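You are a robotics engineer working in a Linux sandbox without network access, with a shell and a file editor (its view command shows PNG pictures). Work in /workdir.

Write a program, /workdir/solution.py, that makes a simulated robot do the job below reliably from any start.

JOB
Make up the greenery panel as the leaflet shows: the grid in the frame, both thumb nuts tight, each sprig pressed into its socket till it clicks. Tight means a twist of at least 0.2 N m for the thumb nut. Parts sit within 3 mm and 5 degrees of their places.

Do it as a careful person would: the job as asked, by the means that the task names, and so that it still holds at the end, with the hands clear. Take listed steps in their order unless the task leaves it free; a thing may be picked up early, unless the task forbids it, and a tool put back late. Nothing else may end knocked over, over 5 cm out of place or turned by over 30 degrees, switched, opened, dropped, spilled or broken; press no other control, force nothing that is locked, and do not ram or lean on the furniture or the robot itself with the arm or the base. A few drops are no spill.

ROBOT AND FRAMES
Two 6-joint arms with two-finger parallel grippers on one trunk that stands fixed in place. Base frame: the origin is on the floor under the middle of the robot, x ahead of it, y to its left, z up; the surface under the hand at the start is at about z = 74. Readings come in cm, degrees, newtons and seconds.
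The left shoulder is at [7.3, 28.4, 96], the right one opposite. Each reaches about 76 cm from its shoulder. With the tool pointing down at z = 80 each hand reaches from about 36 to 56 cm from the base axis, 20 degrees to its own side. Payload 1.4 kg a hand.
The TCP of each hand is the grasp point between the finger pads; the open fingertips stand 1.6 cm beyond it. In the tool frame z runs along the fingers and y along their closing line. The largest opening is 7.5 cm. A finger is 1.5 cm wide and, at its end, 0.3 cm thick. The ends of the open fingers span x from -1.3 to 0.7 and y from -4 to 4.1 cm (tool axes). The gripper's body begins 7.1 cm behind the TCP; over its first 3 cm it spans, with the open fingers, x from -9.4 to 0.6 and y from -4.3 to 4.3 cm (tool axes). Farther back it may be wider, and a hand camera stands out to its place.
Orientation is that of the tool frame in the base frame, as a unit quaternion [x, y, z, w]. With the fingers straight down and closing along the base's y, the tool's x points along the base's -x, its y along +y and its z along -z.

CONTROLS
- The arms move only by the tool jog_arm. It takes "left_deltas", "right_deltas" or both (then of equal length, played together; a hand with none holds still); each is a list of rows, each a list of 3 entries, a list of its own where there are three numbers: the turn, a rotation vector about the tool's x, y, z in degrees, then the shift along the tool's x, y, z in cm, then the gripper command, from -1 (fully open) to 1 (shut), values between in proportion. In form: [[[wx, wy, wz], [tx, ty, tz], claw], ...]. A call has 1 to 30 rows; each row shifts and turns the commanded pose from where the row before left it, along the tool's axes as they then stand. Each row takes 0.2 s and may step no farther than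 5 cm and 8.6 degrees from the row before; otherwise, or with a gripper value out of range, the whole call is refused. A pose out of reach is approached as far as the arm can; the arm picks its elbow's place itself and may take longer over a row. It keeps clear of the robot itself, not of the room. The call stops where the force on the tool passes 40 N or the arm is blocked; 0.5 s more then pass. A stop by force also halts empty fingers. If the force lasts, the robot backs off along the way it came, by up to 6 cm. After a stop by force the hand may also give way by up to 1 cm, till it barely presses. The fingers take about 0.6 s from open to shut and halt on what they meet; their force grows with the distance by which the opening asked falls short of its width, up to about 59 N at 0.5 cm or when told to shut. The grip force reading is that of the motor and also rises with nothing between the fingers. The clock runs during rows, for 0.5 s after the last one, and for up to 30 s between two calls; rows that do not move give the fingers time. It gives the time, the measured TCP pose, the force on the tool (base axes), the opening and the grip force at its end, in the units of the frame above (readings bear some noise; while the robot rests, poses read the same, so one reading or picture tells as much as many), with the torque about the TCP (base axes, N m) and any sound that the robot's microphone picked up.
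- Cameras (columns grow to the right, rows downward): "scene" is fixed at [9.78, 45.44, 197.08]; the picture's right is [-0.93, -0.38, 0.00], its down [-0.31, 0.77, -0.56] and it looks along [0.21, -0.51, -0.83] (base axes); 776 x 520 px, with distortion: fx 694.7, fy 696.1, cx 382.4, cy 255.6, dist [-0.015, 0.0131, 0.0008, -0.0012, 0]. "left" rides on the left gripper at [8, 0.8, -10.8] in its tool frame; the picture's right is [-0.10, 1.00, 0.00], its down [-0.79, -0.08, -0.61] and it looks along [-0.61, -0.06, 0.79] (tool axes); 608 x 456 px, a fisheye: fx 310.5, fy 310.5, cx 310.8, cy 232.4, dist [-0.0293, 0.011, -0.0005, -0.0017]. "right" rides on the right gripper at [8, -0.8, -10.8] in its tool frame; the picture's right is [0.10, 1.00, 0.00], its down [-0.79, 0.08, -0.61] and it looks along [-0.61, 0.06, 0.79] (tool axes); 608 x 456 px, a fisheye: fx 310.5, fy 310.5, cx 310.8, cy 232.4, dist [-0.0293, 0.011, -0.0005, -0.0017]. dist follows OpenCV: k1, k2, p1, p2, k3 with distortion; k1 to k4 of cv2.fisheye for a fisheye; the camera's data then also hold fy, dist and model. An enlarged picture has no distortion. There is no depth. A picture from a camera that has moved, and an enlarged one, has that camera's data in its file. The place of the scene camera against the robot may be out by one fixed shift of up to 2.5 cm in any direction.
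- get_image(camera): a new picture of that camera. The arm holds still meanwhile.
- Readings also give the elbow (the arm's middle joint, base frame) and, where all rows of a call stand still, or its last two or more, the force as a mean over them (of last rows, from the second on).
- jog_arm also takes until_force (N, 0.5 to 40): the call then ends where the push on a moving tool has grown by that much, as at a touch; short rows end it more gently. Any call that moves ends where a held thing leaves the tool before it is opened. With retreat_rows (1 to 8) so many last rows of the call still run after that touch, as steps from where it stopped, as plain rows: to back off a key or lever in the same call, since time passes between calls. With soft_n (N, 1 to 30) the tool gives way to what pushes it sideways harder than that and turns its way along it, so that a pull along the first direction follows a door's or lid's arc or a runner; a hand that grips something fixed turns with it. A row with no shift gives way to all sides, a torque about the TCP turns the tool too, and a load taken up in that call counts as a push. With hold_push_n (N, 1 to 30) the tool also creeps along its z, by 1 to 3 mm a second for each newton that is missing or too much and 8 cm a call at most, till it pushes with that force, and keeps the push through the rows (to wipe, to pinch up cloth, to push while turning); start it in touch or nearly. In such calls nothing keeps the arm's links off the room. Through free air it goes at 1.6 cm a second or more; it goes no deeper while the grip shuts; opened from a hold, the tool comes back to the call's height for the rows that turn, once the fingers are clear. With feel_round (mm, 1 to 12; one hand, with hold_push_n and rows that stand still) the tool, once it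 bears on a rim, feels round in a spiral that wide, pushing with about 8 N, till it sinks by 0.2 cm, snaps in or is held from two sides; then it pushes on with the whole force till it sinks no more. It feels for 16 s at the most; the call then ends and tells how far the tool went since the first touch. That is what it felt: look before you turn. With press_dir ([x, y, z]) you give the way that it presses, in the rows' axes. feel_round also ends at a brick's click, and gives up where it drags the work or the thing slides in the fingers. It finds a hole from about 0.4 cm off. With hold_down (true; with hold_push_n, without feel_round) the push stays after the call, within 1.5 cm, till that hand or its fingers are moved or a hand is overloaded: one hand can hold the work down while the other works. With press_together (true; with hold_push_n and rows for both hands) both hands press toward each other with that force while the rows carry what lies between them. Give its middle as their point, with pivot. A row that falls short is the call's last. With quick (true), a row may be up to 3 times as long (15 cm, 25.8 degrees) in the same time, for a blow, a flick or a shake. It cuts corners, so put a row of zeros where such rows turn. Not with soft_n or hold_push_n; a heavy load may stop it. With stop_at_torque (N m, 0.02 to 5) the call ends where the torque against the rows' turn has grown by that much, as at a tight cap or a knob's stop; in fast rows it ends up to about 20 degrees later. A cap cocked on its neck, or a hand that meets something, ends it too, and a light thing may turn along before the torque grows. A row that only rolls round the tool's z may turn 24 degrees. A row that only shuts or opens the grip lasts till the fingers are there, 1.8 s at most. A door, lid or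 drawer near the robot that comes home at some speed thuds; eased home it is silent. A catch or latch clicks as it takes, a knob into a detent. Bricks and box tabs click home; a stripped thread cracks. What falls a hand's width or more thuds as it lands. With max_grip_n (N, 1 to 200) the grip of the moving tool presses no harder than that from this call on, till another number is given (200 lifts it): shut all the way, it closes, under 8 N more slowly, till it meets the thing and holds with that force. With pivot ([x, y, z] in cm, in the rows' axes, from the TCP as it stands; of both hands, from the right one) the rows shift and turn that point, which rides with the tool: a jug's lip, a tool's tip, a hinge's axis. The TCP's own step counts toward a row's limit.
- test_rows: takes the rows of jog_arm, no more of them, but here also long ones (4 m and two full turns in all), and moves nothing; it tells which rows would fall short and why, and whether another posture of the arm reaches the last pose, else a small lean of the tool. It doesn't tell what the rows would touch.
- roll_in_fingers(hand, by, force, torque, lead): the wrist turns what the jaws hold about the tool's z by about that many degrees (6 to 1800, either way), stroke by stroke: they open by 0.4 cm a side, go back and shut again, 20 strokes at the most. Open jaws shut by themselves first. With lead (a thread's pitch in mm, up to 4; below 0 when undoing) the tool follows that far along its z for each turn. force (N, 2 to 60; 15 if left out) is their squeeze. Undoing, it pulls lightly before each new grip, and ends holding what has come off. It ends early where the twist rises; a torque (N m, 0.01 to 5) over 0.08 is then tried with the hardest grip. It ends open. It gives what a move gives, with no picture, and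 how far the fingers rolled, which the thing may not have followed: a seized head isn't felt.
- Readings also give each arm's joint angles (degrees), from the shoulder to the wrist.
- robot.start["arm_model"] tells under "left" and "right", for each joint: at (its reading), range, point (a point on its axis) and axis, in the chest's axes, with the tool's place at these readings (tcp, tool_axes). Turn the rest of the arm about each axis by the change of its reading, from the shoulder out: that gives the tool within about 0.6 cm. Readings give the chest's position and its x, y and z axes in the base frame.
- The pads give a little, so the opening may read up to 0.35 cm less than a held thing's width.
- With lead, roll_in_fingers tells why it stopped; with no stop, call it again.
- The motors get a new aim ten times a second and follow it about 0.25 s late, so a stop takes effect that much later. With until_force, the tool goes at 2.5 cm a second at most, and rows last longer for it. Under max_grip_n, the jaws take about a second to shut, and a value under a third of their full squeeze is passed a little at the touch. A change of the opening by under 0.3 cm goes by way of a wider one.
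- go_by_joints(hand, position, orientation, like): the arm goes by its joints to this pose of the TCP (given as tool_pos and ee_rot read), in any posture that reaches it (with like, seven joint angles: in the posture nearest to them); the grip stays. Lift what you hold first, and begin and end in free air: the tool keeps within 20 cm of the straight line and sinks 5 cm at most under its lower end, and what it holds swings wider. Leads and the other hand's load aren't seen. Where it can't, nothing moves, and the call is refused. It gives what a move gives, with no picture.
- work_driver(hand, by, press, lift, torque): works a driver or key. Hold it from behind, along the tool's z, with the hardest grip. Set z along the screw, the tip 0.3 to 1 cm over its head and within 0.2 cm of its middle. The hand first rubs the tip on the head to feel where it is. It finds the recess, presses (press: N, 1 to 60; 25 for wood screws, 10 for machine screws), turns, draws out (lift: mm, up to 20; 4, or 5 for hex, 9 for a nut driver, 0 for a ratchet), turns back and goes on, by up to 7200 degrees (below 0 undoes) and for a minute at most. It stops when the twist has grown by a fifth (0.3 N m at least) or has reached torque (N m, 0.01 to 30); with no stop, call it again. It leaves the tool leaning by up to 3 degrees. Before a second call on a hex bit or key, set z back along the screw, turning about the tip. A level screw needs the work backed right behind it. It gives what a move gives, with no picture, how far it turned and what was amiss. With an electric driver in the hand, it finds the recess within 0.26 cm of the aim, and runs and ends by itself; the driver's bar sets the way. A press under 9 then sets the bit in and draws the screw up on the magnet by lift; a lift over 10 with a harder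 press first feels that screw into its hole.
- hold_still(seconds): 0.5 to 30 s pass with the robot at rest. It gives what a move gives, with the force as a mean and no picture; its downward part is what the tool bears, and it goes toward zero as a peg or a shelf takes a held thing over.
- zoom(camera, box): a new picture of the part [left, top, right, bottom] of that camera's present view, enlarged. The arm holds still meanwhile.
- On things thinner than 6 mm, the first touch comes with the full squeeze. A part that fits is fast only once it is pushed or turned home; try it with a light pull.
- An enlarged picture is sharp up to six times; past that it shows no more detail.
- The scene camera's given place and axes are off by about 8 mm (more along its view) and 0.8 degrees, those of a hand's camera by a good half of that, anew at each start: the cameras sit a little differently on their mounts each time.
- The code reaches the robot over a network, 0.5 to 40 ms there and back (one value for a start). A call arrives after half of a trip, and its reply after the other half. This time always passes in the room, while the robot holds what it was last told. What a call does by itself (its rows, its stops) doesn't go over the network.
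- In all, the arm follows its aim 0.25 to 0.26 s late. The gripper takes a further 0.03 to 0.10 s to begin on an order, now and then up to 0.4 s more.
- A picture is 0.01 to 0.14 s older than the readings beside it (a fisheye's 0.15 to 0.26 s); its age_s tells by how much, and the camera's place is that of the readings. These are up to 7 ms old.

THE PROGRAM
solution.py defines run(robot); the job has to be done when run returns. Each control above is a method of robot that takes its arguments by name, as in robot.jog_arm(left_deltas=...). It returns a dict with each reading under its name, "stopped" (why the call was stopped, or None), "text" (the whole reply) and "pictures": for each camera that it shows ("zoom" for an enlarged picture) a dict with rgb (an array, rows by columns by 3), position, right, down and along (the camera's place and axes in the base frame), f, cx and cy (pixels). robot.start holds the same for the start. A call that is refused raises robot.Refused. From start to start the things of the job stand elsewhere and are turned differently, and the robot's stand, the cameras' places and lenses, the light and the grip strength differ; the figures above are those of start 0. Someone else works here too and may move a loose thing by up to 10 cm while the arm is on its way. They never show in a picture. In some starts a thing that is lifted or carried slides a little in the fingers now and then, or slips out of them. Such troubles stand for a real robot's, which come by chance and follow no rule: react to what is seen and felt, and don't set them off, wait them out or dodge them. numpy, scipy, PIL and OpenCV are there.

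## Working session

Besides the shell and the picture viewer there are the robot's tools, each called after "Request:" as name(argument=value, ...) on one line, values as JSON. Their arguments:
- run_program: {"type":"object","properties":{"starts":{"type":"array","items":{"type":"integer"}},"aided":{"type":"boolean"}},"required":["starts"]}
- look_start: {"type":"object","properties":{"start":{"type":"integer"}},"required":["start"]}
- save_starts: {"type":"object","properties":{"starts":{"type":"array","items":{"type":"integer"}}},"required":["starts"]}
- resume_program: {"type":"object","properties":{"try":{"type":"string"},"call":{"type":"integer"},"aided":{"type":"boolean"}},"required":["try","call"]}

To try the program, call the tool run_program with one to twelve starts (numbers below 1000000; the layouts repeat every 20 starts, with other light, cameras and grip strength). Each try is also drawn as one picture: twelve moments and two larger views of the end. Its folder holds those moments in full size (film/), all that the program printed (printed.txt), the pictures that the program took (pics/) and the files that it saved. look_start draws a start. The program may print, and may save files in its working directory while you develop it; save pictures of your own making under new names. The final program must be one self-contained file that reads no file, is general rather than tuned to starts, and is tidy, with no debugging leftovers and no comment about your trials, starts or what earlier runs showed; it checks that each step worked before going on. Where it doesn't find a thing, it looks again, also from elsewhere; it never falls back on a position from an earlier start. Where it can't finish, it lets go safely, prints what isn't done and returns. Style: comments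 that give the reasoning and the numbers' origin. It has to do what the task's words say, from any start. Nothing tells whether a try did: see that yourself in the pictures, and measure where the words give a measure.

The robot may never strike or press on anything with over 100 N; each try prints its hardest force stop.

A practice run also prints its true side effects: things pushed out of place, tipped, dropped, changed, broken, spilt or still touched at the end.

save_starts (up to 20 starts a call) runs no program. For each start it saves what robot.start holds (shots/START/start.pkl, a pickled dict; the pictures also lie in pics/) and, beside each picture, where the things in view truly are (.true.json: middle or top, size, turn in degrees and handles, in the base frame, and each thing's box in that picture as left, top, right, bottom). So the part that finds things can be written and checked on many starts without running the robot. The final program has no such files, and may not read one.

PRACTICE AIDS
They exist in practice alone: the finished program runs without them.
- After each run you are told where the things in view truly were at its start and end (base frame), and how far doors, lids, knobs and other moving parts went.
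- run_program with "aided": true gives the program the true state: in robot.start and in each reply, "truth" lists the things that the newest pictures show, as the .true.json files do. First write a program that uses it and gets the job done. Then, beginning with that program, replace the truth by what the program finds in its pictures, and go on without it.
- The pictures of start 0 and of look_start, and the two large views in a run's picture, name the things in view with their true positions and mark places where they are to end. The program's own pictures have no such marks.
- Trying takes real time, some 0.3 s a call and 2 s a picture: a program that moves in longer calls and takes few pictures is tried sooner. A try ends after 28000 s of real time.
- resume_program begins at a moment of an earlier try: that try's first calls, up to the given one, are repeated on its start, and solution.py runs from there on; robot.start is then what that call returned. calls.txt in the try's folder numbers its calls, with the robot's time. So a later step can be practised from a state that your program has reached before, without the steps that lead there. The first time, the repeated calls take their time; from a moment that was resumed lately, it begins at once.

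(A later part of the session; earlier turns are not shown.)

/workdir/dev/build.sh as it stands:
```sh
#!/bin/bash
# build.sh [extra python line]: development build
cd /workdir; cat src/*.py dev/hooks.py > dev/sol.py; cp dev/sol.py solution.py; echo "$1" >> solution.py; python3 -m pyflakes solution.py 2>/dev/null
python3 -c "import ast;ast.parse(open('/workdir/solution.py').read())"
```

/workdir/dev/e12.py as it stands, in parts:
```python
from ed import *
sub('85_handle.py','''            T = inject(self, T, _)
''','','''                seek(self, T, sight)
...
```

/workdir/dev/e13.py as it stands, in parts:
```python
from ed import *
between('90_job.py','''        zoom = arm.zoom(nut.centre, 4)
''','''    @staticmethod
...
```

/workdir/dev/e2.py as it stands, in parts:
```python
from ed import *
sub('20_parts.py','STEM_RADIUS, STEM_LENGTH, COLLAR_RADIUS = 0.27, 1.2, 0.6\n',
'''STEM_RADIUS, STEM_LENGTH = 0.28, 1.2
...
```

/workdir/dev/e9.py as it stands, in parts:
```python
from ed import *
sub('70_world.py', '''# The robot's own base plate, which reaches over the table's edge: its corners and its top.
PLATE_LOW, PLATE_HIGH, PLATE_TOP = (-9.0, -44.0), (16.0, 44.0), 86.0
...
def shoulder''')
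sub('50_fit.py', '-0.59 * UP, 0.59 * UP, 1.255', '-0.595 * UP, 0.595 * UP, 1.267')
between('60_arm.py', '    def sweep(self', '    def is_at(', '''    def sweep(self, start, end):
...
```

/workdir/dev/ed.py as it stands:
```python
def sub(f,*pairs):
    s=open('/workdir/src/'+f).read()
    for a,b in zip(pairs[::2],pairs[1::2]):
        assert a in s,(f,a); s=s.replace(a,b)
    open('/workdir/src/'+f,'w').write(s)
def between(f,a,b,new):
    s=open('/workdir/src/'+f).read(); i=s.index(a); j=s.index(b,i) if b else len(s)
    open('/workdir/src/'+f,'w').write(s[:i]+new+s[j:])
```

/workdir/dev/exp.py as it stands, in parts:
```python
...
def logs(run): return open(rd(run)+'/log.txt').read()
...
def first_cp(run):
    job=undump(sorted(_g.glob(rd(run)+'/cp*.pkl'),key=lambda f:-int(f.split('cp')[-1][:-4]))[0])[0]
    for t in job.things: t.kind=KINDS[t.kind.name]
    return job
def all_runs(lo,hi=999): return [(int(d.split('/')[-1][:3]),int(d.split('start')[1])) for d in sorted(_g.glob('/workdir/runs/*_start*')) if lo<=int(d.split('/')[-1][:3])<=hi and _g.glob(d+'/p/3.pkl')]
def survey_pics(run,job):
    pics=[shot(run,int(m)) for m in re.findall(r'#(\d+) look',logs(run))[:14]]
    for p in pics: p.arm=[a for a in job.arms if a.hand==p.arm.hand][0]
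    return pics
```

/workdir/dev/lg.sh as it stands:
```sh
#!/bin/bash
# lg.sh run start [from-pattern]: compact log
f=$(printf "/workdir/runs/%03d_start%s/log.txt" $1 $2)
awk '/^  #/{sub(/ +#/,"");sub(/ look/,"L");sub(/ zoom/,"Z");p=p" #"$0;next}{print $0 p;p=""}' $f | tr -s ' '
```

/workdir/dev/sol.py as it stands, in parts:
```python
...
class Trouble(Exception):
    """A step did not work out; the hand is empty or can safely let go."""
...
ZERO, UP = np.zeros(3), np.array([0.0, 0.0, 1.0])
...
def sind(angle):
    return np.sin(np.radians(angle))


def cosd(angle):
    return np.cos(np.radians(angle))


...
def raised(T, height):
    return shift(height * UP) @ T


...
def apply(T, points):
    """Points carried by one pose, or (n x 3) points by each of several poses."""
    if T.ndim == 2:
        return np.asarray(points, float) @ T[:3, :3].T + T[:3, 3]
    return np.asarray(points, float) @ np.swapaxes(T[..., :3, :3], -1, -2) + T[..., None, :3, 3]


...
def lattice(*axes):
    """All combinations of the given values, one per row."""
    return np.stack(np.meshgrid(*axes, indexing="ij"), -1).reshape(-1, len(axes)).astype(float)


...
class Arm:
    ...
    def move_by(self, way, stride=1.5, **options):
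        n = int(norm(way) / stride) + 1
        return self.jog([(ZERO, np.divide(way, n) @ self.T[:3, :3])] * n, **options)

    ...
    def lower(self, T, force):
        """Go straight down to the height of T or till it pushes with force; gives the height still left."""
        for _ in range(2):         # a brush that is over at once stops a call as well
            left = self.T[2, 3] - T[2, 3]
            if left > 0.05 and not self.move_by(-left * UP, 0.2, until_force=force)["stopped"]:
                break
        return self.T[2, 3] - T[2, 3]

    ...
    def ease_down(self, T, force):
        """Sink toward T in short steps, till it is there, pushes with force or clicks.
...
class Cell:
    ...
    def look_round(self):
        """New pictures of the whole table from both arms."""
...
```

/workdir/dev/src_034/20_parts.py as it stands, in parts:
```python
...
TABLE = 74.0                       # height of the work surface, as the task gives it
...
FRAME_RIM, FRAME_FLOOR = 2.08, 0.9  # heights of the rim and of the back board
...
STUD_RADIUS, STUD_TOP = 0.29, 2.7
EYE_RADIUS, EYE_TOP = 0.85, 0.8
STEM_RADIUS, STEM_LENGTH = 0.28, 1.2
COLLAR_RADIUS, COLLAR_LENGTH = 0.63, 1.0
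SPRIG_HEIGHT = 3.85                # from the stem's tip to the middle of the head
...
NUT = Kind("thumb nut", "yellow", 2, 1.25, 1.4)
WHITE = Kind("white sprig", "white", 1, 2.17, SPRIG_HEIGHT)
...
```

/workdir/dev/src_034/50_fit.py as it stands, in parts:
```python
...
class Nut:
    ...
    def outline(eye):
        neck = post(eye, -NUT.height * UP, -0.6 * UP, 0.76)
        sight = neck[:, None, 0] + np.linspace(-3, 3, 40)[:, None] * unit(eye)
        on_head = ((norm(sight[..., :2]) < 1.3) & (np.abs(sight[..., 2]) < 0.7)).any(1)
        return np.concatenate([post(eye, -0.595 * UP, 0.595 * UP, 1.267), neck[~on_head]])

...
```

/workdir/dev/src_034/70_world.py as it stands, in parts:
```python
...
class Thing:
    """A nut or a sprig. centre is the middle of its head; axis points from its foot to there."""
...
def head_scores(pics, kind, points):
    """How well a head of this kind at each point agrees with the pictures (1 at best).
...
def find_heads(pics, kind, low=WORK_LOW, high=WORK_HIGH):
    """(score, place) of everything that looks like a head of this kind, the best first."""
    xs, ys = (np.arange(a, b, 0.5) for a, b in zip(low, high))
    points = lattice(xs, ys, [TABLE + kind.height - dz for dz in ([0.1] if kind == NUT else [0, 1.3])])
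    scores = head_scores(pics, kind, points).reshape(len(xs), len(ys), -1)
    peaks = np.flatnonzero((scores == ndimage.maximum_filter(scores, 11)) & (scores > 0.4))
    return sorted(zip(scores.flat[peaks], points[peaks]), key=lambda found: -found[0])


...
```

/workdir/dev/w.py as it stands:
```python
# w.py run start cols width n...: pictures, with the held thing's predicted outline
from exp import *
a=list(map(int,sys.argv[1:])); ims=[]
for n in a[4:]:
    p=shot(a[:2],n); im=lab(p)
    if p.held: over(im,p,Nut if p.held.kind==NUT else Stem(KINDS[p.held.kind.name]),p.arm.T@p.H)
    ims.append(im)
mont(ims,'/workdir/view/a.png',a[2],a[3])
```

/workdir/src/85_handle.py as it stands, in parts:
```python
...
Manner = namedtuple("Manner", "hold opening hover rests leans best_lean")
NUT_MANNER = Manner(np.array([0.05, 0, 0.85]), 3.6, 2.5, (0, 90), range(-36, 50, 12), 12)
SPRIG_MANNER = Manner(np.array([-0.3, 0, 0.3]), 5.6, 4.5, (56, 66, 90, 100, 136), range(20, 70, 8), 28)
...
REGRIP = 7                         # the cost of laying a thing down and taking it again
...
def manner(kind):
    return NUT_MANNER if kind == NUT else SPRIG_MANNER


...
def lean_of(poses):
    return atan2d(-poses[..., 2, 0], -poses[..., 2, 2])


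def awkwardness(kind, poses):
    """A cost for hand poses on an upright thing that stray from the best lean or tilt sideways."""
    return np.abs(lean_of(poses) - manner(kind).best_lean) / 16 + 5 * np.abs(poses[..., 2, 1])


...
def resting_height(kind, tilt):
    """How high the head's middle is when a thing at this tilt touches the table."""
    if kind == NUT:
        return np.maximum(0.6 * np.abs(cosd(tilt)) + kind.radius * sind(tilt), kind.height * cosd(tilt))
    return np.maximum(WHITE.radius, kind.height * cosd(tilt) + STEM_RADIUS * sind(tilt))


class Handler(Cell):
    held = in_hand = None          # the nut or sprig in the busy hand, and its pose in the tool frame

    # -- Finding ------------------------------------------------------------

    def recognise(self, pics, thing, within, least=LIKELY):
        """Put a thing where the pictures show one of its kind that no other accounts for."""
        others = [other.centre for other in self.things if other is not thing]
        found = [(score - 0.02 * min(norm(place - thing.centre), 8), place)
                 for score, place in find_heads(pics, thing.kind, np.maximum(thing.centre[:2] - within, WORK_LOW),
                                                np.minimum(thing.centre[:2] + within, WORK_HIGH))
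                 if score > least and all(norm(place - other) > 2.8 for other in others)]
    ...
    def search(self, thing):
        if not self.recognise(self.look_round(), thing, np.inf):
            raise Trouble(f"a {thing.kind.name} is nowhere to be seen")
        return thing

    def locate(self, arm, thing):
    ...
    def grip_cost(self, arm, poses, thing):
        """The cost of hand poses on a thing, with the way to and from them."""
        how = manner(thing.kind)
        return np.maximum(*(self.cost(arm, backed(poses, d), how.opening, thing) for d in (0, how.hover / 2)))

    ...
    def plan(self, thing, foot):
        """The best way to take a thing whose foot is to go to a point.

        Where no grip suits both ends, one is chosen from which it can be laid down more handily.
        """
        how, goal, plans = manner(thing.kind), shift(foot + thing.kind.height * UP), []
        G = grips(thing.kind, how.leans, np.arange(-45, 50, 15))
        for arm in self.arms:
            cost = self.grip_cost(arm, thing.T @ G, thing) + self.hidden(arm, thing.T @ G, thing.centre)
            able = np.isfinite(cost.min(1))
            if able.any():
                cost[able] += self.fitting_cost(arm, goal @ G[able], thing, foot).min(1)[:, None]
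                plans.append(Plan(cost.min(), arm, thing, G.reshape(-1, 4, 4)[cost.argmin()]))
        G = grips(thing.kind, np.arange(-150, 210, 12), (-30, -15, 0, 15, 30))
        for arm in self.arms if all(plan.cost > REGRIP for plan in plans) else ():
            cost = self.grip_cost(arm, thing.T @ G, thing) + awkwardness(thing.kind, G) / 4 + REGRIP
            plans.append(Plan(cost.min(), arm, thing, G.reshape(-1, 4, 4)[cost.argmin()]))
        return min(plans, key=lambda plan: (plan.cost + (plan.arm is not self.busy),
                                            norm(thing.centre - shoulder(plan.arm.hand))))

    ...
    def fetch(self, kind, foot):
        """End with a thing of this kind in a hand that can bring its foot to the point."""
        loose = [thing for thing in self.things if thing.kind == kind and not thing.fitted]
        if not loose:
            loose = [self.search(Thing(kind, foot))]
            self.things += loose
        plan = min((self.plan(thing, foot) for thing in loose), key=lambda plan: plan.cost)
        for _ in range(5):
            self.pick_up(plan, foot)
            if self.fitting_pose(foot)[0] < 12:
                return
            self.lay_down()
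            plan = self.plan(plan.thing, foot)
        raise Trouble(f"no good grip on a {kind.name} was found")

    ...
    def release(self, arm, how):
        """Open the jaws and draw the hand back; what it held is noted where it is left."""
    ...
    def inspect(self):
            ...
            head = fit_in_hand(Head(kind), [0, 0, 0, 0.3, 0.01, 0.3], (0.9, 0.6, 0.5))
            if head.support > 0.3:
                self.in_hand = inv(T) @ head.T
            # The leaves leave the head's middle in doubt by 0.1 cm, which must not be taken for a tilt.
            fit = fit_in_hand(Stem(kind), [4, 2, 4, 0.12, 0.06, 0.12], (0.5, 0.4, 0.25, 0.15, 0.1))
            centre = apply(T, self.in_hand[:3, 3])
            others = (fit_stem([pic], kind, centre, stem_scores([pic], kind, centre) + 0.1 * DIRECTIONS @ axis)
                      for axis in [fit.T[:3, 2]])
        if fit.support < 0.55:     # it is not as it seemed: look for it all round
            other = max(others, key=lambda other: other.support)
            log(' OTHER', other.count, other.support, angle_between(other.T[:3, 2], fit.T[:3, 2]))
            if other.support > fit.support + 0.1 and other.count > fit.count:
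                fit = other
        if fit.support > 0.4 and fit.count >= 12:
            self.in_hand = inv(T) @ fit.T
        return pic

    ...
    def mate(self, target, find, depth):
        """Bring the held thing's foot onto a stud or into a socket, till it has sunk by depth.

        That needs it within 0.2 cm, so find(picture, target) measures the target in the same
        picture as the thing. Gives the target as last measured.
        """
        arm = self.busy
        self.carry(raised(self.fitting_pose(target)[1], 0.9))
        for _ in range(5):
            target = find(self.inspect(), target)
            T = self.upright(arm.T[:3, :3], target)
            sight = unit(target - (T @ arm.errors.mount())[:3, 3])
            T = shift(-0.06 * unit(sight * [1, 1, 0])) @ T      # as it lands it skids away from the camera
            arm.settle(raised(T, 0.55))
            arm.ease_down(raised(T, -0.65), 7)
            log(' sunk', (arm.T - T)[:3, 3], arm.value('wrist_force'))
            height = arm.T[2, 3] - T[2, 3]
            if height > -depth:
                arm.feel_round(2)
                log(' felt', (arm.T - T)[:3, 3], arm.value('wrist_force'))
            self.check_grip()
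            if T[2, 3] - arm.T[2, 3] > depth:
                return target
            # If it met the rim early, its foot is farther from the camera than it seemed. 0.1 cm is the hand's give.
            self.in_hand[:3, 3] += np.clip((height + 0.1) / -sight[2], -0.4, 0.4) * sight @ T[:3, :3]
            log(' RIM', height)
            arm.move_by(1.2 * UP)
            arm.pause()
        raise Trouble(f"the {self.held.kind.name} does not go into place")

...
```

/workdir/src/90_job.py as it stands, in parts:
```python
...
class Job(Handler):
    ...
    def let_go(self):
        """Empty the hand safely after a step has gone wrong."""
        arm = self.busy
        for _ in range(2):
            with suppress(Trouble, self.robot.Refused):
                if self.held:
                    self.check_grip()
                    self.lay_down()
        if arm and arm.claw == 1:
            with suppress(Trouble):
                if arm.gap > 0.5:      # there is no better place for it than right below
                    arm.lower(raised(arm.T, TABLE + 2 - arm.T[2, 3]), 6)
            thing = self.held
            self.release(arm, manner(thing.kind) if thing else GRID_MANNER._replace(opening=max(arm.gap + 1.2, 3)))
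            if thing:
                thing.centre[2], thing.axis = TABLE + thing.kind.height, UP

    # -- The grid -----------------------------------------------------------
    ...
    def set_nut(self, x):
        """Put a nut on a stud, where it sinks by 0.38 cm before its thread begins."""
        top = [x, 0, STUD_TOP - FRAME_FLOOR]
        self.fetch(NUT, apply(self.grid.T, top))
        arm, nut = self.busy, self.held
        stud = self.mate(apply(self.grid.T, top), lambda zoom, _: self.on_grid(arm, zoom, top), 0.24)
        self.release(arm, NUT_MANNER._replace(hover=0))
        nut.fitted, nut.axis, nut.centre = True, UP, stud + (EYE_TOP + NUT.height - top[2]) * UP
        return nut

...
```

```bash
cd /workdir; dev/lg.sh 36 58 | sed -n '/== thumb nut 1/,$p' | grep -v '^study' | head -60 | cut -c1-170
```

```text
== thumb nut 1 20.1 156.2
located thumb nut [ 24.47 -26.83 75.49] [0. 0. 1.] 0.75 #133L #134Z #137L #138Z
plan 0.0 right [ 0.21 -0. 0.98]
take 0.97 [ 0.14 -0. -0.04] #143Z
take 0.92 [-0.06 0.05 -0.11] #145Z
gap 2.26 [ 0.16 -0.03 0.83]
 inhand 33 0.82 [ 0. -0.31 0. -0.14 0.01 -0.09] #148Z
DROP [ 34.6 -19.49 83.87]
 NOTE 151 heard: thud, thud
TROUBLE dropped on purpose
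== thumb nut 1 20.1 209.4
located thumb nut [28.62 -8.54 75.39] [0. 0. 1.] 0.73 #158L #159Z #162L #163Z
plan 0.06 right [ 0.21 -0. 0.98]
take 0.94 [0.15 0.03 0.01] #168Z
take 0.88 [ 0.01 -0.01 -0.07] #170Z
gap 2.38 [0.09 0.05 0.87]
 inhand 37 0.9 [-0.03 1.23 0. -0.1 0.01 -0.08] #173Z
 inhand 37 0.9 [-0.04 0.93 0. -0. -0. -0.01] #176Z
 grid 231 0.63 [-0.01 -0.01 0.02 -0.06 0.02 -0.03] #177L
 sunk [-0. -0.01 -0.45] [0.7, 0.8, 9.8]
checkpoint 3 call 188
== thumb nut 2 20.1 249.8
MOVED [ 34.7 -19.38 75.4 ] [ 31.2 -17.88 75.3 ] #204L #205Z #209L #210Z
plan 28.08 right [ 0. -0. 1.]
located thumb nut [ 31.05 -18.08 75.26] [-0.23 -0.96 0.15] 0.67 #213L #214Z #217L #218Z
plan 54.2 right [-0.98 -0. 0.21]
ASIDE yellow sprig [ 29.5 -19.5 77.85]
TROUBLE a yellow sprig is nowhere to be seen #221L #222Z #226L #227Z #234L #237L #240L #243L #246L #249L #252L #259L #262L #265L #268L #271L #274L #277L
== thumb nut 2 337.2 361.3
located thumb nut [ 31.04 -18.11 75.22] [-0.46 -0.81 0.35] 0.73 #280L #281Z #284L #285Z
plan 43.88 right [-0.81 -0. 0.59]
ASIDE yellow sprig [ 29.5 -19.5 77.85]
TROUBLE a yellow sprig is nowhere to be seen #288L #289Z #293L #294Z #301L #304L #307L #310L #313L #316L #319L #326L #329L #332L #335L #338L #341L #344L
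== thumb nut 2 415.9 440.0
located thumb nut [ 31.08 -18.13 75.3 ] [-0.46 -0.8 0.38] 0.8 #347L #348Z #351L #352Z
plan 44.51 right [-0.91 -0. 0.41]
ASIDE yellow sprig [ 29.5 -19.5 77.85]
TROUBLE a yellow sprig is nowhere to be seen #355L #356Z #360L #361Z #368L #371L #374L #377L #380L #383L #386L #393L #396L #399L #402L #405L #408L #411L
== thumb nut 2 494.0 518.3
located thumb nut [ 31.08 -18.17 75.25] [-0.46 -0.79 0.41] 0.88 #414L #415Z #418L #419Z
plan 47.12 right [-0.81 -0. 0.59]
ASIDE yellow sprig [ 29.5 -19.5 77.85]
TROUBLE a yellow sprig is nowhere to be seen #422L #423Z #426L #427Z #434L #437L #440L #443L #446L #449L #452L #459L #462L #465L #468L #471L #474L #477L
== thumb nut 2 571.6 595.5
located thumb nut [ 31.07 -18.17 75.29] [-0.3 -0.95 0.09] 0.67 #480L #481Z #484L #485Z
plan 53.27 right [-0.98 -0. 0.21]
ASIDE yellow sprig [ 29.5 -19.5 77.85]
TROUBLE a yellow sprig is nowhere to be seen #488L #489Z #492L #493Z #500L #503L #506L #509L #512L #515L #518L #525L #528L #531L #534L #537L #540L #543L
== thumb nut 2 650.1 674.0
located thumb nut [ 31.07 -18.1 75.22] [-0.37 -0.92 -0.1 ] 0.6 #546L #547Z #550L #551Z
plan 43.73 right [-0.98 -0. 0.21]
ASIDE yellow sprig [ 29.5 -19.5 77.85]
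TROUBLE a yellow sprig is nowhere to be seen #554L #555Z #558L #559Z #566L #569L #572L #575L #578L #581L #584L #591L #594L #597L #600L #603L #606L #609L
== drawing back 728.0 752.5
```

```bash
cd /workdir; dev/lg.sh 36 33 | sed -n '/== thumb nut 2/,$p' | grep -v '^study\|^take\|^stem' | head -75 | cut -c1-150; echo; dev/lg.sh 36 31 | sed -n '/== thumb nut 1/,/== thumb nut 2/p' | grep -v '^study' | cut -c1-150
```

```text
== thumb nut 2 19.8 245.4
plan 0.47 right [ 0.21 -0. 0.98] #213L #214Z #218L #219Z #226L #229L #232L #235L #238L #241L #244L #251L #254L #257L #260L #263L #266L #269L
located thumb nut [ 48.1 -12.84 75.82] [ 0.6 -0.8 0.02] 0.62 #272L #273Z #276L #277Z
plan 8.83 right [ 0.98 -0. -0.21]
gap 2.37 [ 0.1 -0.42 0.84]
 inhand 29 0.78 [ 0. -1.29 0. 0.01 0.01 0.02] #288Z
lay 16.05 [36. 1. 75.25] [-0.5 0.87 -0. ]
DROP [38.35 -3.68 80.4 ]
TROUBLE dropped on purpose
== thumb nut 2 317.9 380.5
MOVED [38.26 -3.62 75.4 ] [34.76 -0.62 75.3 ] #298L #299Z #302L #303Z
plan 0.28 right [ 0.21 -0. 0.98]
located thumb nut [34.28 -0.59 75.21] [-0.98 -0.18 0.07] 0.83 #306L #307Z #310L #311Z
plan 8.9 right [-1. -0. 0.]
gap 2.25 [ 0.17 -0.01 0.79]
 inhand 35 0.81 [ 0. -3.88 0. -0.11 0.05 -0.06] #321Z
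lay 19.56 [36. 1. 75.25] [-0.5 0.87 0. ]
located thumb nut [35.92 0.94 75.2 ] [-0.54 0.84 -0.03] 0.95 #338L #339Z #342L #343Z
plan 8.89 right [ 1. -0. -0.]
gap 2.25 [0.12 0.09 0.89]
 inhand 35 0.85 [-0. -2.11 0. -0.14 0.02 -0.11] #354Z
lay 16.0 [36. 1. 75.25] [-0.5 0.87 0. ]
located thumb nut [35.97 1.12 75.21] [-0.5 0.86 -0.02] 0.81 #372L #373Z #376L #377Z
plan 8.48 right [ 1. -0. -0.]
gap 2.25 [0.11 0.15 0.81]
 inhand 32 0.78 [ 0. -0.64 0. -0.05 0.03 -0.06] #388Z
lay 16.01 [36. 1. 75.25] [-0.5 0.87 0. ]
located thumb nut [35.93 1.11 75.19] [-0.51 0.86 -0.02] 0.86 #407L #408Z #411L #412Z
plan 8.55 right [ 1. -0. -0.]
gap 2.25 [ 0.03 -0.01 0.81]
 inhand 33 0.79 [-0. -1.63 0. -0.06 0.01 -0.05] #422Z
lay 16.04 [36. 1. 75.25] [-0.5 0.87 0. ]
located thumb nut [35.93 1.03 75.2 ] [-0.51 0.86 0. ] 0.85 #441L #442Z #445L #446Z
plan 8.56 right [ 1. -0. -0.]
gap 2.25 [0.11 0.02 0.79]
 inhand 33 0.8 [ 0. -0.45 0. -0.01 0.03 -0.01] #456Z
lay 15.95 [36. 1. 75.25] [-0.5 0.87 0. ]
TROUBLE no good grip on a thumb nut was found
== thumb nut 2 317.9 577.6
located thumb nut [35.97 1. 75.19] [-0.5 0.86 -0.01] 0.82 #474L #475Z #478L #479Z
plan 8.52 right [ 1. -0. -0.]
gap 2.25 [ 0.11 -0.03 0.79]
 inhand 32 0.78 [-0. -0.66 0. -0.07 0.02 -0.06] #489Z
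lay 16.12 [36. 1. 75.25] [-0.5 0.87 0. ]
located thumb nut [35.92 1.05 75.23] [-0.51 0.86 0.01] 0.85 #507L #508Z #511L #512Z
plan 8.46 right [ 1. -0. -0.]
gap 2.25 [ 0.11 -0.02 0.8 ]
 inhand 33 0.8 [ 0. -0.37 0. -0.07 0.03 -0.06] #523Z
lay 16.06 [36. 1. 75.25] [-0.5 0.87 0. ]
located thumb nut [35.99 1.08 75.18] [-0.52 0.86 0. ] 0.79 #542L #543Z #546L #547Z
plan 8.68 right [ 1. -0. -0.]
gap 2.25 [ 0.19 -0.03 0.87]
 inhand 32 0.74 [ 0. -0.86 0. -0.07 -0. -0.06] #556Z
lay 15.86 [36. 1. 75.25] [-0.5 0.87 0. ]
located thumb nut [36.02 1.07 75.22] [-0.52 0.85 0.01] 0.87 #575L #576Z #579L #580Z
plan 8.6 right [ 1. -0. -0.]
gap 2.25 [0.14 0.05 0.77]
 inhand 34 0.83 [ 0. -1.03 0. -0.1 0.02 -0.08] #590Z
lay 16.33 [36. 1. 75.25] [-0.5 0.87 0. ]
located thumb nut [35.99 1.03 75.25] [-0.51 0.86 0.02] 0.88 #609L #610Z #613L #614Z
plan 8.38 right [ 1. -0. -0.]
gap 2.25 [0.11 0. 0.81]
 inhand 34 0.83 [ 0. -0.88 0. -0.11 0.02 -0.06] #625Z
lay 16.07 [36. 1. 75.25] [-0.5 0.87 0. ]
TROUBLE no good grip on a thumb nut was found
== thumb nut 2 317.9 770.7
located thumb nut [35.99 1.09 75.21] [-0.51 0.86 -0.02] 0.87 #644L #645Z #648L #649Z
plan 8.49 right [ 1. -0. -0.]
gap 2.25 [0.09 0.04 0.78]
 inhand 33 0.8 [ 0. -1.01 0. -0.05 0.03 -0.05] #659Z
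lay 16.13 [36. 1. 75.25] [-0.5 0.87 0. ]
located thumb nut [35.94 1.03 75.18] [-0.5 0.87 -0. ] 0.9 #678L #679Z #682L #683Z
plan 8.52 right [ 1. -0. -0.]
gap 2.24 [ 0.11 -0. 0.65]
 inhand 29 0.71 [ 0. -1.16 0. -0.06 0.01 -0.07] #693Z

== thumb nut 1 20.4 120.7
located thumb nut [ 25.43 -14.26 75.32] [0. 0. 1.] 0.81 #99L #100Z #103L #104Z
plan 0.22 right [ 0.21 -0. 0.98]
take 1.0 [ 0.09 -0.04 0.02] #108Z
take 0.92 [-0.06 0.06 0.09] #113Z
gap 2.31 [-0.05 -0.07 0.85]
 inhand 33 0.82 [-0.02 1.47 0. 0.03 0. -0.02] #118Z
DROP [ 42.8 -14.65 80.84]
TROUBLE dropped on purpose
== thumb nut 1 20.4 173.9
located thumb nut [ 43.34 -14.14 76.83] [0. 0. 1.] 0.4 #128L #129Z #132L #133Z
plan 7.64 right [ 0. -0. 1.]
take 0.48 [-0. -0.33 0.08] #137Z
take 0.55 [ 0.03 -0.07 0.08] #143Z
gap 2.24 [0.01 0.04 0.89]
 inhand 20 0.62 [ 0. 2.8 0. -0.06 0.04 -0.06] #147Z
 inhand 20 0.62 [ 0.01 0.68 0. 0.01 0.01 -0.02] #150Z
 grid 213 0.54 [-0.03 -0.03 -0.09 -0. -0.02 0.01] #151L
 sunk [ 0.1 0.05 -0.65] [-4.2, -0.7, 0.3]
checkpoint 3 call 162
== thumb nut 2 20.4 213.2
```

```bash
cd /workdir/dev; python3 w.py 36 31 5 370 129 133 143 147 150
```

```text
(no output)
```

View /workdir/view/a.png

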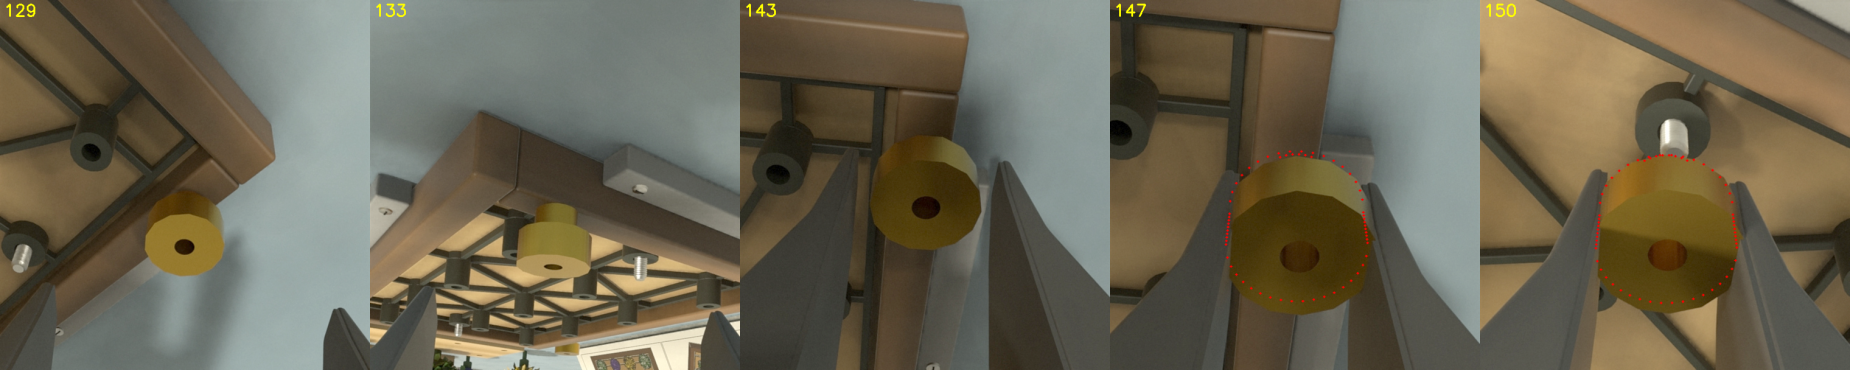

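```bash
cd /workdir/dev; cat > e14.py <<'E'
from ed import *
sub('70_world.py','''    points = lattice(xs, ys, [TABLE + kind.height - dz for dz in ([0.1] if kind == NUT else [0, 1.3])])
''','''    # A nut may have fallen into the frame or onto its rim; a toppled sprig's head is lower.
    points = lattice(xs, ys, TABLE + kind.height + np.array([0, FRAME_FLOOR, FRAME_RIM] if kind == NUT else [0, -1.3]))
''')
sub('85_handle.py','2.5, (0, 90), range(-36','2.5, (0, 20, 90, 110), range(-36',
'''        return np.maximum(0.6 * np.abs(cosd(tilt)) + kind.radius * sind(tilt), kind.height * cosd(tilt))
    return np.maximum(WHITE.radius, kind.height * cosd(tilt) + STEM_RADIUS * sind(tilt))
''','''        head, foot_radius = 0.6 * abs(cosd(tilt)) + kind.radius * sind(tilt), NECK_RADIUS
    else:
        head, foot_radius = WHITE.radius, STEM_RADIUS
    return max(head, kind.height * cosd(tilt) + foot_radius * sind(tilt))


def least_tilt(kind, grips):
    """How nearly upright a thing in these grips can be laid down. At the table the hand can lean from -26 to 50."""
    rests, lean = np.array([*manner(kind).rests, 180]), lean_of(grips)
    return rests[np.searchsorted(rests, np.abs(lean - np.clip(lean, -26, 50)))] - rests[0]
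''',
'''            cost = self.grip_cost(arm, thing.T @ G, thing) + awkwardness(thing.kind, G) / 4 + REGRIP
''','''            cost = (self.grip_cost(arm, thing.T @ G, thing) + awkwardness(thing.kind, G) / 4
                    + least_tilt(thing.kind, G) / 25 + REGRIP)
''',
'if fit.support < 0.55:     # it is not','if fit.support < (0.7 if kind == NUT else 0.55):      # it is not',
'''arm.ease_down(raised(T, -0.65), 7)''','''arm.ease_down(raised(T, -0.9), 7)''',
'''        loose = [thing for thing in self.things if thing.kind == kind and not thing.fitted]
        if not loose:''','''        loose = [thing for thing in self.things if thing.kind == kind and not thing.fitted]
        if self.lost in loose:     # it may be rolling away
            loose, self.lost = [self.lost], None
        if not loose:''',
'''    held = in_hand = None          # the nut or sprig in the busy hand, and its pose in the tool frame
''','''    held = in_hand = None          # the nut or sprig in the busy hand, and its pose in the tool frame
    lost = None                    # one that has just left the fingers
''',
'''        if not self.recognise(self.look_round(), thing, np.inf):
            raise Trouble(f"a {thing.kind.name} is nowhere to be seen")
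        return thing
''','''        if not self.recognise(self.look_round(), thing, np.inf):
            self.things.remove(thing)
            raise Trouble(f"a {thing.kind.name} is nowhere to be seen")
''','''            loose = [self.search(Thing(kind, foot))]
            self.things += loose
''','''            loose = [Thing(kind, foot)]
            self.things += loose
            self.search(*loose)
''')
sub('20_parts.py','EYE_RADIUS, EYE_TOP = 0.85, 0.8\n','EYE_RADIUS, EYE_TOP = 0.85, 0.8\nNECK_RADIUS = 0.76                 # of a nut\n')
sub('50_fit.py','-0.6 * UP, 0.76)','-0.6 * UP, NECK_RADIUS)')
sub('90_job.py','''                thing.centre[2], thing.axis = TABLE + thing.kind.height, UP
''','''                thing.centre[2], thing.axis, self.lost = TABLE + thing.kind.height, UP, thing
''','''        self.release(arm, NUT_MANNER._replace(hover=0))
''','''        if apply(arm.T @ self.in_hand, -NUT.height * UP)[2] < stud[2] - 0.75:
            arm.move_by(2 * UP, 0.5)
            raise Trouble("the nut went down beside its stud")
        self.release(arm, NUT_MANNER._replace(hover=0))
''')
E
python3 e14.py; cd ..; dev/build.sh; cd dev; cat > t9.py <<'E'
from exp import *
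sol.log=lambda *a:None
for run in all_runs(29):
    job=first_cp(run); pics=survey_pics(run,job)
    f=find_heads(pics,NUT)[:4]
    print(run,np.array([s for s,_ in f]),np.array([p[2] for _,p in f]),'|',re.search(r'heads thumb nut (.*)',logs(run))[1],flush=True)
E
time python3 t9.py
```

```text
(29, 40) [0.89 0.87 0.63 0.6 ] [75.4  75.4  77.48 77.48] | [0.89 0.86 0.59 0.49]
(29, 41) [0.86 0.83 0.56 0.54] [75.4  75.4  77.48 77.48] | [0.84 0.82 0.51 0.46]
(29, 42) [0.94 0.9  0.54 0.53] [75.4  75.4  77.48 77.48] | [0.95 0.9  0.52 0.46]
(29, 43) [0.95 0.91 0.62 0.58] [75.4  75.4  77.48 77.48] | [0.95 0.91 0.46 0.44]
(29, 44) [0.95 0.91 0.55 0.54] [75.4  75.4  77.48 76.3 ] | [0.95 0.91 0.56 0.55]
(29, 59) [0.84 0.65 0.6  0.53] [75.4  76.3  76.3  77.48] | [0.84 0.54 0.5  0.41]
(34, 45) [0.89 0.87 0.55 0.54] [75.4  75.4  77.48 75.4 ] | [0.89 0.87 0.54 0.51]
(34, 46) [0.92 0.86 0.56 0.54] [75.4  75.4  77.48 77.48] | [0.91 0.88 0.5  0.49]
(34, 47) [0.96 0.9  0.64 0.55] [75.4 75.4 76.3 75.4] | [0.96 0.9  0.6  0.54]
(34, 49) [0.85 0.83 0.62 0.53] [75.4  75.4  77.48 76.3 ] | [0.85 0.83 0.52 0.46]
(34, 50) [0.97 0.97 0.56 0.55] [75.4  75.4  77.48 76.3 ] | [0.97 0.95 0.49 0.47]
(34, 51) [0.91 0.72 0.59 0.57] [75.4  75.4  77.48 77.48] | [0.89 0.72 0.48 0.46]
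(34, 52) [0.96 0.94 0.59 0.53] [75.4  75.4  77.48 77.48] | [0.95 0.94 0.45 0.45]
(34, 53) [0.97 0.9  0.6  0.57] [75.4  75.4  77.48 77.48] | [0.97 0.91 0.53 0.49]
(35, 35) [0.93 0.93 0.56 0.56] [75.4  75.4  77.48 77.48] | [0.92 0.92 0.47 0.45]
(35, 37) [0.93 0.89 0.57 0.54] [75.4  75.4  77.48 77.48] | [0.93 0.88 0.53 0.5 ]
(35, 55) [0.94 0.9  0.58 0.56] [75.4  75.4  77.48 77.48] | [0.94 0.91 0.46 0.46]
(35, 57) [0.94 0.93 0.54 0.54] [75.4  75.4  77.48 77.48] | [0.94 0.93 0.52 0.51]
(36, 31) [0.94 0.75 0.57 0.56] [75.4  75.4  77.48 77.48] | [0.93 0.71 0.47 0.45]
(36, 33) [0.96 0.9  0.56 0.54] [75.4  75.4  77.48 77.48] | [0.96 0.94 0.49 0.46]
(36, 38) [0.95 0.88 0.55 0.53] [75.4  75.4  77.48 77.48] | [0.96 0.87 0.49 0.44]
(36, 58) [0.91 0.87 0.53 0.53] [75.4  75.4  77.48 77.48] | [0.91 0.86 0.49 0.43]
real	0m23.690s
user	0m45.325s
sys	0m0.636s
```

```bash
cd /workdir/dev; cat > e15.py <<'E'
from ed import *
between('70_world.py','''    # A nut may have fallen''','''    peaks =''','''    # A toppled sprig's head is lower. A nut may lie in the frame or on its rim, though that is less likely.
    levels = np.array([0, FRAME_FLOOR, FRAME_RIM] if kind == NUT else [0, -1.3])
    points = lattice(xs, ys, TABLE + kind.height + levels)
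    scores = head_scores(pics, kind, points).reshape(len(xs), len(ys), -1) - 0.04 * np.maximum(levels, 0)
''')
E
python3 e15.py; cd ..; dev/build.sh "STEP_CALLS=400; Job.tighten=lambda s,x: s.busy.move_by(3*UP); drops({33:{G_:0.7,N1:1.0,N2:0.7,W1:0.7,Y1:None,Y2:1.0},30:{N1:0.9,N2:0.4,W1:0.9,Y1:0.5,Y2:0.85},26:{G_:0.3,N1:0.55,N2:0.85,W1:1.0,Y1:0.9},54:{N1:0.3,N2:1.0,W1:0.8,Y1:0.9,Y2:0.6}})"
```

```text
(no output)
```

Request:
run_program(starts=[33,30,26,54])

```text
start 33: the program ran to its end; ended at 593 s after 459 calls; force stops 0; side effects: none; picture: runs/037_start33/film.png
truly, at the start (base frame, cm): lattice grid middle [47.9, 8.0, 74.9], turned -5.0 degrees; thumb nut middle [29.4, -30.6, 75.0], turned -27.0 degrees; thumb nut middle [30.3, -7.3, 75.0], turned -119.0 degrees; boxwood sprig middle [32.1, -51.3, 77.1], turned -90.0 degrees; purple flower sprig middle [36.7, -58.4, 76.7], turned -52.0 degrees; yellow grass sprig middle [55.1, -53.6, 76.7], turned -22.0 degrees; boxwood sprig middle [56.1, -44.4, 76.7], turned 102.0 degrees; yellow grass sprig middle [27.5, -58.9, 76.7], turned 57.0 degrees; white flower sprig middle [39.4, -42.1, 76.7], turned -101.0 degrees; yellow grass sprig middle [55.1, -60.7, 76.7], turned 21.0 degrees; boxwood sprig middle [26.4, -22.6, 76.7], turned -55.0 degrees; yellow grass sprig middle [37.5, -51.3, 77.1], turned -90.0 degrees; purple flower sprig middle [30.1, -42.3, 76.7], turned -5.0 degrees; boxwood sprig middle [58.4, -32.7, 76.7], turned 111.0 degrees; sprig holder middle [40.2, -48.0, 74.8], turned -90.0 degrees; wall frame middle [44.2, -23.0, 75.3], turned -90.0 degrees
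truly, at the end (base frame, cm): lattice grid middle [44.3, -23.0, 75.8], turned -90.0 degrees; thumb nut middle [44.2, -34.3, 77.3], turned 118.0 degrees; thumb nut middle [44.2, -11.9, 77.3], turned -79.0 degrees; boxwood sprig middle [32.1, -51.3, 77.1], turned -90.0 degrees; purple flower sprig middle [36.7, -58.4, 76.7], turned -52.0 degrees; yellow grass sprig middle [28.8, 6.6, 75.7], turned 36.0 degrees; boxwood sprig middle [56.1, -44.4, 76.7], turned 102.0 degrees; yellow grass sprig middle [50.2, -26.4, 78.3], turned -173.0 degrees; white flower sprig middle [44.3, -23.0, 78.3], turned -143.0 degrees; yellow grass sprig middle [44.3, -16.2, 78.3], turned 121.0 degrees; boxwood sprig middle [26.4, -22.6, 76.7], turned -55.0 degrees; yellow grass sprig middle [37.5, -51.3, 77.1], turned -90.0 degrees; purple flower sprig middle [30.1, -42.3, 76.7], turned -5.0 degrees; boxwood sprig middle [58.4, -32.7, 76.7], turned 111.0 degrees; brown box right lid wing middle [27.5, 39.9, 74.1], turned to 0.0 degrees (shut 90.0, open 0.0); brown box right back ear middle [26.5, 51.0, 74.1], turned to 0.0 degrees (shut 90.0, open 0.0)
truly, parts that move: brown box lid flap turns from 90 (shut) to 0 (open) degrees: 0 at the start, 0 to 0 on the way, 0 at the end; brown box right lid wing turns from 90 (shut) to 0 (open) degrees: 0 at the start, 0 to 0 on the way, 0 at the end; brown box lid turns from 90 (shut) to 0 (open) degrees: 0 at the start, 0 to 0 on the way, 0 at the end; brown box back wall turns from 90 (shut) to 0 (open) degrees: -0 at the start, -0 to -0 on the way, -0 at the end; brown box right back ear turns from 90 (shut) to 0 (open) degrees: 0 at the start, 0 to 0 on the way, 0 at the end
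the grid in the frame: dropped on purpose
thumb nut 1: dropped on purpose
thumb nut 2: dropped on purpose
white sprig 1: dropped on purpose
yellow sprig 2: dropped on purpose
The panel is made up.

start 30: the program ran to its end; ended at 994 s after 803 calls; force stops 0; side effects: sprig purple1 on the floor; picture: runs/037_start30/film.png
truly, at the start (base frame, cm): lattice grid middle [43.7, 23.2, 74.9], turned 128.0 degrees; thumb nut middle [36.0, -13.5, 75.0], turned -134.0 degrees; thumb nut middle [31.0, 1.2, 75.0], turned 153.0 degrees; boxwood sprig middle [37.1, -36.3, 77.1], turned -90.0 degrees; purple flower sprig middle [31.5, -23.3, 76.7], turned 9.0 degrees; yellow grass sprig middle [43.4, -44.7, 76.7], turned -101.0 degrees; boxwood sprig middle [53.3, -36.3, 77.1], turned -90.0 degrees; yellow grass sprig middle [50.9, -26.0, 76.0], turned 68.0 degrees; white flower sprig middle [42.5, -29.7, 77.1], turned -90.0 degrees; yellow grass sprig middle [58.7, -29.7, 77.1], turned -90.0 degrees; boxwood sprig middle [27.5, -30.9, 76.7], turned -120.0 degrees; yellow grass sprig middle [42.5, -36.3, 77.1], turned -90.0 degrees; purple flower sprig middle [55.0, -43.5, 76.7], turned 142.0 degrees; boxwood sprig middle [65.1, -34.3, 76.7], turned -109.0 degrees; wall frame middle [49.2, -8.0, 75.3], turned -90.0 degrees; sprig holder middle [45.2, -33.0, 74.8], turned -90.0 degrees
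truly, at the end (base frame, cm): lattice grid middle [29.3, 3.2, 77.2], turned 140.0 degrees; thumb nut middle [15.9, 5.8, 75.2], turned 72.0 degrees; thumb nut middle [37.8, -4.0, 78.3], turned -2.0 degrees; boxwood sprig middle [37.1, -36.3, 77.1], turned -90.0 degrees; yellow grass sprig middle [43.4, -44.7, 76.7], turned -101.0 degrees; boxwood sprig middle [53.3, -36.4, 77.1], turned -90.0 degrees; yellow grass sprig middle [50.9, -28.4, 76.8], turned 132.0 degrees; white flower sprig middle [29.3, 3.0, 79.7], turned 121.0 degrees; yellow grass sprig middle [58.7, -29.8, 77.1], turned -90.0 degrees; boxwood sprig middle [27.5, -30.9, 76.7], turned -120.0 degrees; yellow grass sprig middle [42.5, -36.3, 77.1], turned -90.0 degrees; purple flower sprig middle [55.0, -43.5, 76.7], turned 142.0 degrees; boxwood sprig middle [65.1, -34.3, 76.7], turned -109.0 degrees; brown box right lid wing middle [32.5, 54.9, 74.1], turned to 0.0 degrees (shut 90.0, open 0.0); brown box lid flap middle [42.2, 45.0, 74.1], turned to 0.0 degrees (shut 90.0, open 0.0); wall frame middle [29.5, 3.4, 75.7], turned -41.0 degrees
truly, parts that move: brown box lid flap turns from 90 (shut) to 0 (open) degrees: 0 at the start, 0 to 0 on the way, 0 at the end; brown box right lid wing turns from 90 (shut) to 0 (open) degrees: 0 at the start, 0 to 0 on the way, 0 at the end; brown box lid turns from 90 (shut) to 0 (open) degrees: 0 at the start, 0 to 0 on the way, 0 at the end; brown box left lid wing turns from 90 (shut) to 0 (open) degrees: 0 at the start, 0 to 0 on the way, 0 at the end
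thumb nut 1: dropped on purpose
thumb nut 1: the nut went down beside its stud
thumb nut 2: dropped on purpose
white sprig 1: what the right hand held has slipped out
white sprig 1: the white sprig does not click
white sprig 1: a white sprig is nowhere to be seen
white sprig 1: a white sprig is nowhere to be seen
aborted

start 26: the program ran to its end; ended at 1109 s after 865 calls; force stops 0; side effects: none; picture: runs/037_start26/film.png
truly, at the start (base frame, cm): lattice grid middle [33.3, 9.9, 74.9], turned 77.0 degrees; thumb nut middle [30.8, -34.1, 75.0], turned -83.0 degrees; thumb nut middle [27.7, -11.3, 75.0], turned -160.0 degrees; boxwood sprig middle [31.8, -48.6, 77.1], turned -92.0 degrees; purple flower sprig middle [42.8, -42.3, 77.1], turned -92.0 degrees; yellow grass sprig middle [30.0, -23.9, 76.7], turned -118.0 degrees; boxwood sprig middle [62.3, -55.2, 76.7], turned -146.0 degrees; yellow grass sprig middle [25.0, -34.8, 76.7], turned 87.0 degrees; white flower sprig middle [31.4, -56.0, 76.7], turned -107.0 degrees; yellow grass sprig middle [52.5, -54.0, 76.7], turned 85.0 degrees; boxwood sprig middle [23.2, -56.3, 76.7], turned 155.0 degrees; yellow grass sprig middle [39.0, -57.5, 76.7], turned -174.0 degrees; purple flower sprig middle [32.0, -42.0, 77.1], turned -92.0 degrees; boxwood sprig middle [48.2, -42.5, 77.1], turned -92.0 degrees; sprig holder middle [40.0, -45.6, 74.8], turned -92.0 degrees; wall frame middle [44.2, -23.0, 75.3], turned -90.0 degrees
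truly, at the end (base frame, cm): lattice grid middle [41.7, -23.0, 76.4], turned 90.0 degrees; thumb nut middle [45.0, -34.4, 76.4], turned 140.0 degrees; thumb nut middle [41.8, -11.9, 77.9], turned -174.0 degrees; boxwood sprig middle [31.8, -48.6, 77.1], turned -92.0 degrees; purple flower sprig middle [42.8, -42.3, 77.1], turned -92.0 degrees; yellow grass sprig middle [21.9, -23.2, 76.7], turned -77.0 degrees; boxwood sprig middle [62.3, -55.2, 76.7], turned -146.0 degrees; yellow grass sprig middle [25.0, -34.8, 76.7], turned 87.0 degrees; white flower sprig middle [36.6, 2.7, 76.2], turned 54.0 degrees; boxwood sprig middle [23.2, -56.3, 76.7], turned 155.0 degrees; purple flower sprig middle [32.0, -42.0, 77.1], turned -92.0 degrees; boxwood sprig middle [48.2, -42.5, 77.1], turned -92.0 degrees; brown box right lid wing middle [27.5, 39.9, 74.1], turned to 0.0 degrees (shut 90.0, open 0.0); brown box right back ear middle [26.5, 51.0, 74.1], turned to 0.0 degrees (shut 90.0, open 0.0); brown box lid middle [37.2, 40.2, 74.1], turned to 0.0 degrees (shut 90.0, open 0.0); brown box back wall middle [37.2, 50.9, 74.1], turned to -0.0 degrees (shut 90.0, open 0.0)
truly, parts that move: brown box lid flap turns from 90 (shut) to 0 (open) degrees: 0 at the start, 0 to 0 on the way, 0 at the end; brown box lid turns from 90 (shut) to 0 (open) degrees: 0 at the start, 0 to 0 on the way, 0 at the end; brown box back wall turns from 90 (shut) to 0 (open) degrees: -0 at the start, -0 to -0 on the way, -0 at the end; brown box right lid wing turns from 90 (shut) to 0 (open) degrees: 0 at the start, 0 to 0 on the way, 0 at the end; brown box right back ear turns from 90 (shut) to 0 (open) degrees: 0 at the start, 0 to 0 on the way, 0 at the end
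the grid in the frame: dropped on purpose
thumb nut 1: dropped on purpose
thumb nut 2: dropped on purpose
thumb nut 2: the thumb nut does not go into place
thumb nut 2: the nut went down beside its stud
white sprig 1: dropped on purpose
white sprig 1: the white sprig does not click
white sprig 1: the white sprig does not click
white sprig 1: the white sprig does not click
aborted

start 54: the program ran to its end; ended at 1165 s after 898 calls; force stops 1, the hardest at 40 N; side effects: none; picture: runs/037_start54/film.png
truly, at the start (base frame, cm): lattice grid middle [46.1, 26.2, 74.9], turned -106.0 degrees; thumb nut middle [30.0, 1.8, 75.0], turned 99.0 degrees; thumb nut middle [34.8, 7.7, 75.0], turned 103.0 degrees; boxwood sprig middle [53.3, -45.2, 76.7], turned -82.0 degrees; purple flower sprig middle [51.7, -26.6, 75.7], turned 117.0 degrees; yellow grass sprig middle [28.2, -22.7, 76.7], turned -20.0 degrees; boxwood sprig middle [61.4, -42.3, 76.7], turned -100.0 degrees; yellow grass sprig middle [44.5, -38.6, 76.7], turned -98.0 degrees; white flower sprig middle [30.8, -44.8, 76.7], turned 70.0 degrees; yellow grass sprig middle [73.9, -34.4, 76.7], turned -168.0 degrees; boxwood sprig middle [31.7, -36.3, 77.1], turned -90.0 degrees; yellow grass sprig middle [44.4, -44.9, 76.7], turned -97.0 degrees; purple flower sprig middle [38.8, -27.1, 76.7], turned -46.0 degrees; boxwood sprig middle [59.9, -27.2, 76.7], turned -50.0 degrees; sprig holder middle [45.2, -33.0, 74.8], turned -90.0 degrees; purple tier middle [35.7, -55.0, 76.5], turned -90.0 degrees
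truly, at the end (base frame, cm): lattice grid middle [49.3, -8.0, 75.8], turned -90.0 degrees; thumb nut middle [49.2, -19.2, 77.3], turned -123.0 degrees; thumb nut middle [49.3, 3.2, 77.3], turned -147.0 degrees; boxwood sprig middle [53.3, -45.2, 76.7], turned -82.0 degrees; purple flower sprig middle [51.7, -26.6, 75.7], turned 117.0 degrees; yellow grass sprig middle [55.1, -11.5, 78.3], turned 130.0 degrees; boxwood sprig middle [61.4, -42.3, 76.7], turned -100.0 degrees; yellow grass sprig middle [44.5, -38.6, 76.7], turned -98.0 degrees; white flower sprig middle [49.3, -8.0, 78.3], turned -177.0 degrees; yellow grass sprig middle [73.9, -34.4, 76.7], turned -168.0 degrees; boxwood sprig middle [31.7, -36.3, 77.1], turned -90.0 degrees; yellow grass sprig middle [49.3, -1.2, 78.3], turned 159.0 degrees; purple flower sprig middle [38.8, -27.1, 76.7], turned -46.0 degrees; boxwood sprig middle [59.9, -27.2, 76.7], turned -50.0 degrees; purple tier middle [35.7, -55.0, 76.5], turned -90.0 degrees; sprig holder middle [45.2, -33.0, 74.8], turned -90.0 degrees
truly, parts that move: brown box right lid wing turns from 90 (shut) to 0 (open) degrees: 0 at the start, 0 to 0 on the way, 0 at the end; brown box lid flap turns from 90 (shut) to 0 (open) degrees: 0 at the start, 0 to 0 on the way, 0 at the end; brown box lid turns from 90 (shut) to 0 (open) degrees: 0 at the start, 0 to 0 on the way, 0 at the end
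thumb nut 1: dropped on purpose
thumb nut 1: the thumb nut does not go into place
thumb nut 2: dropped on purpose
white sprig 1: dropped on purpose
yellow sprig 1: dropped on purpose
yellow sprig 2: dropped on purpose
The panel is made up.
```

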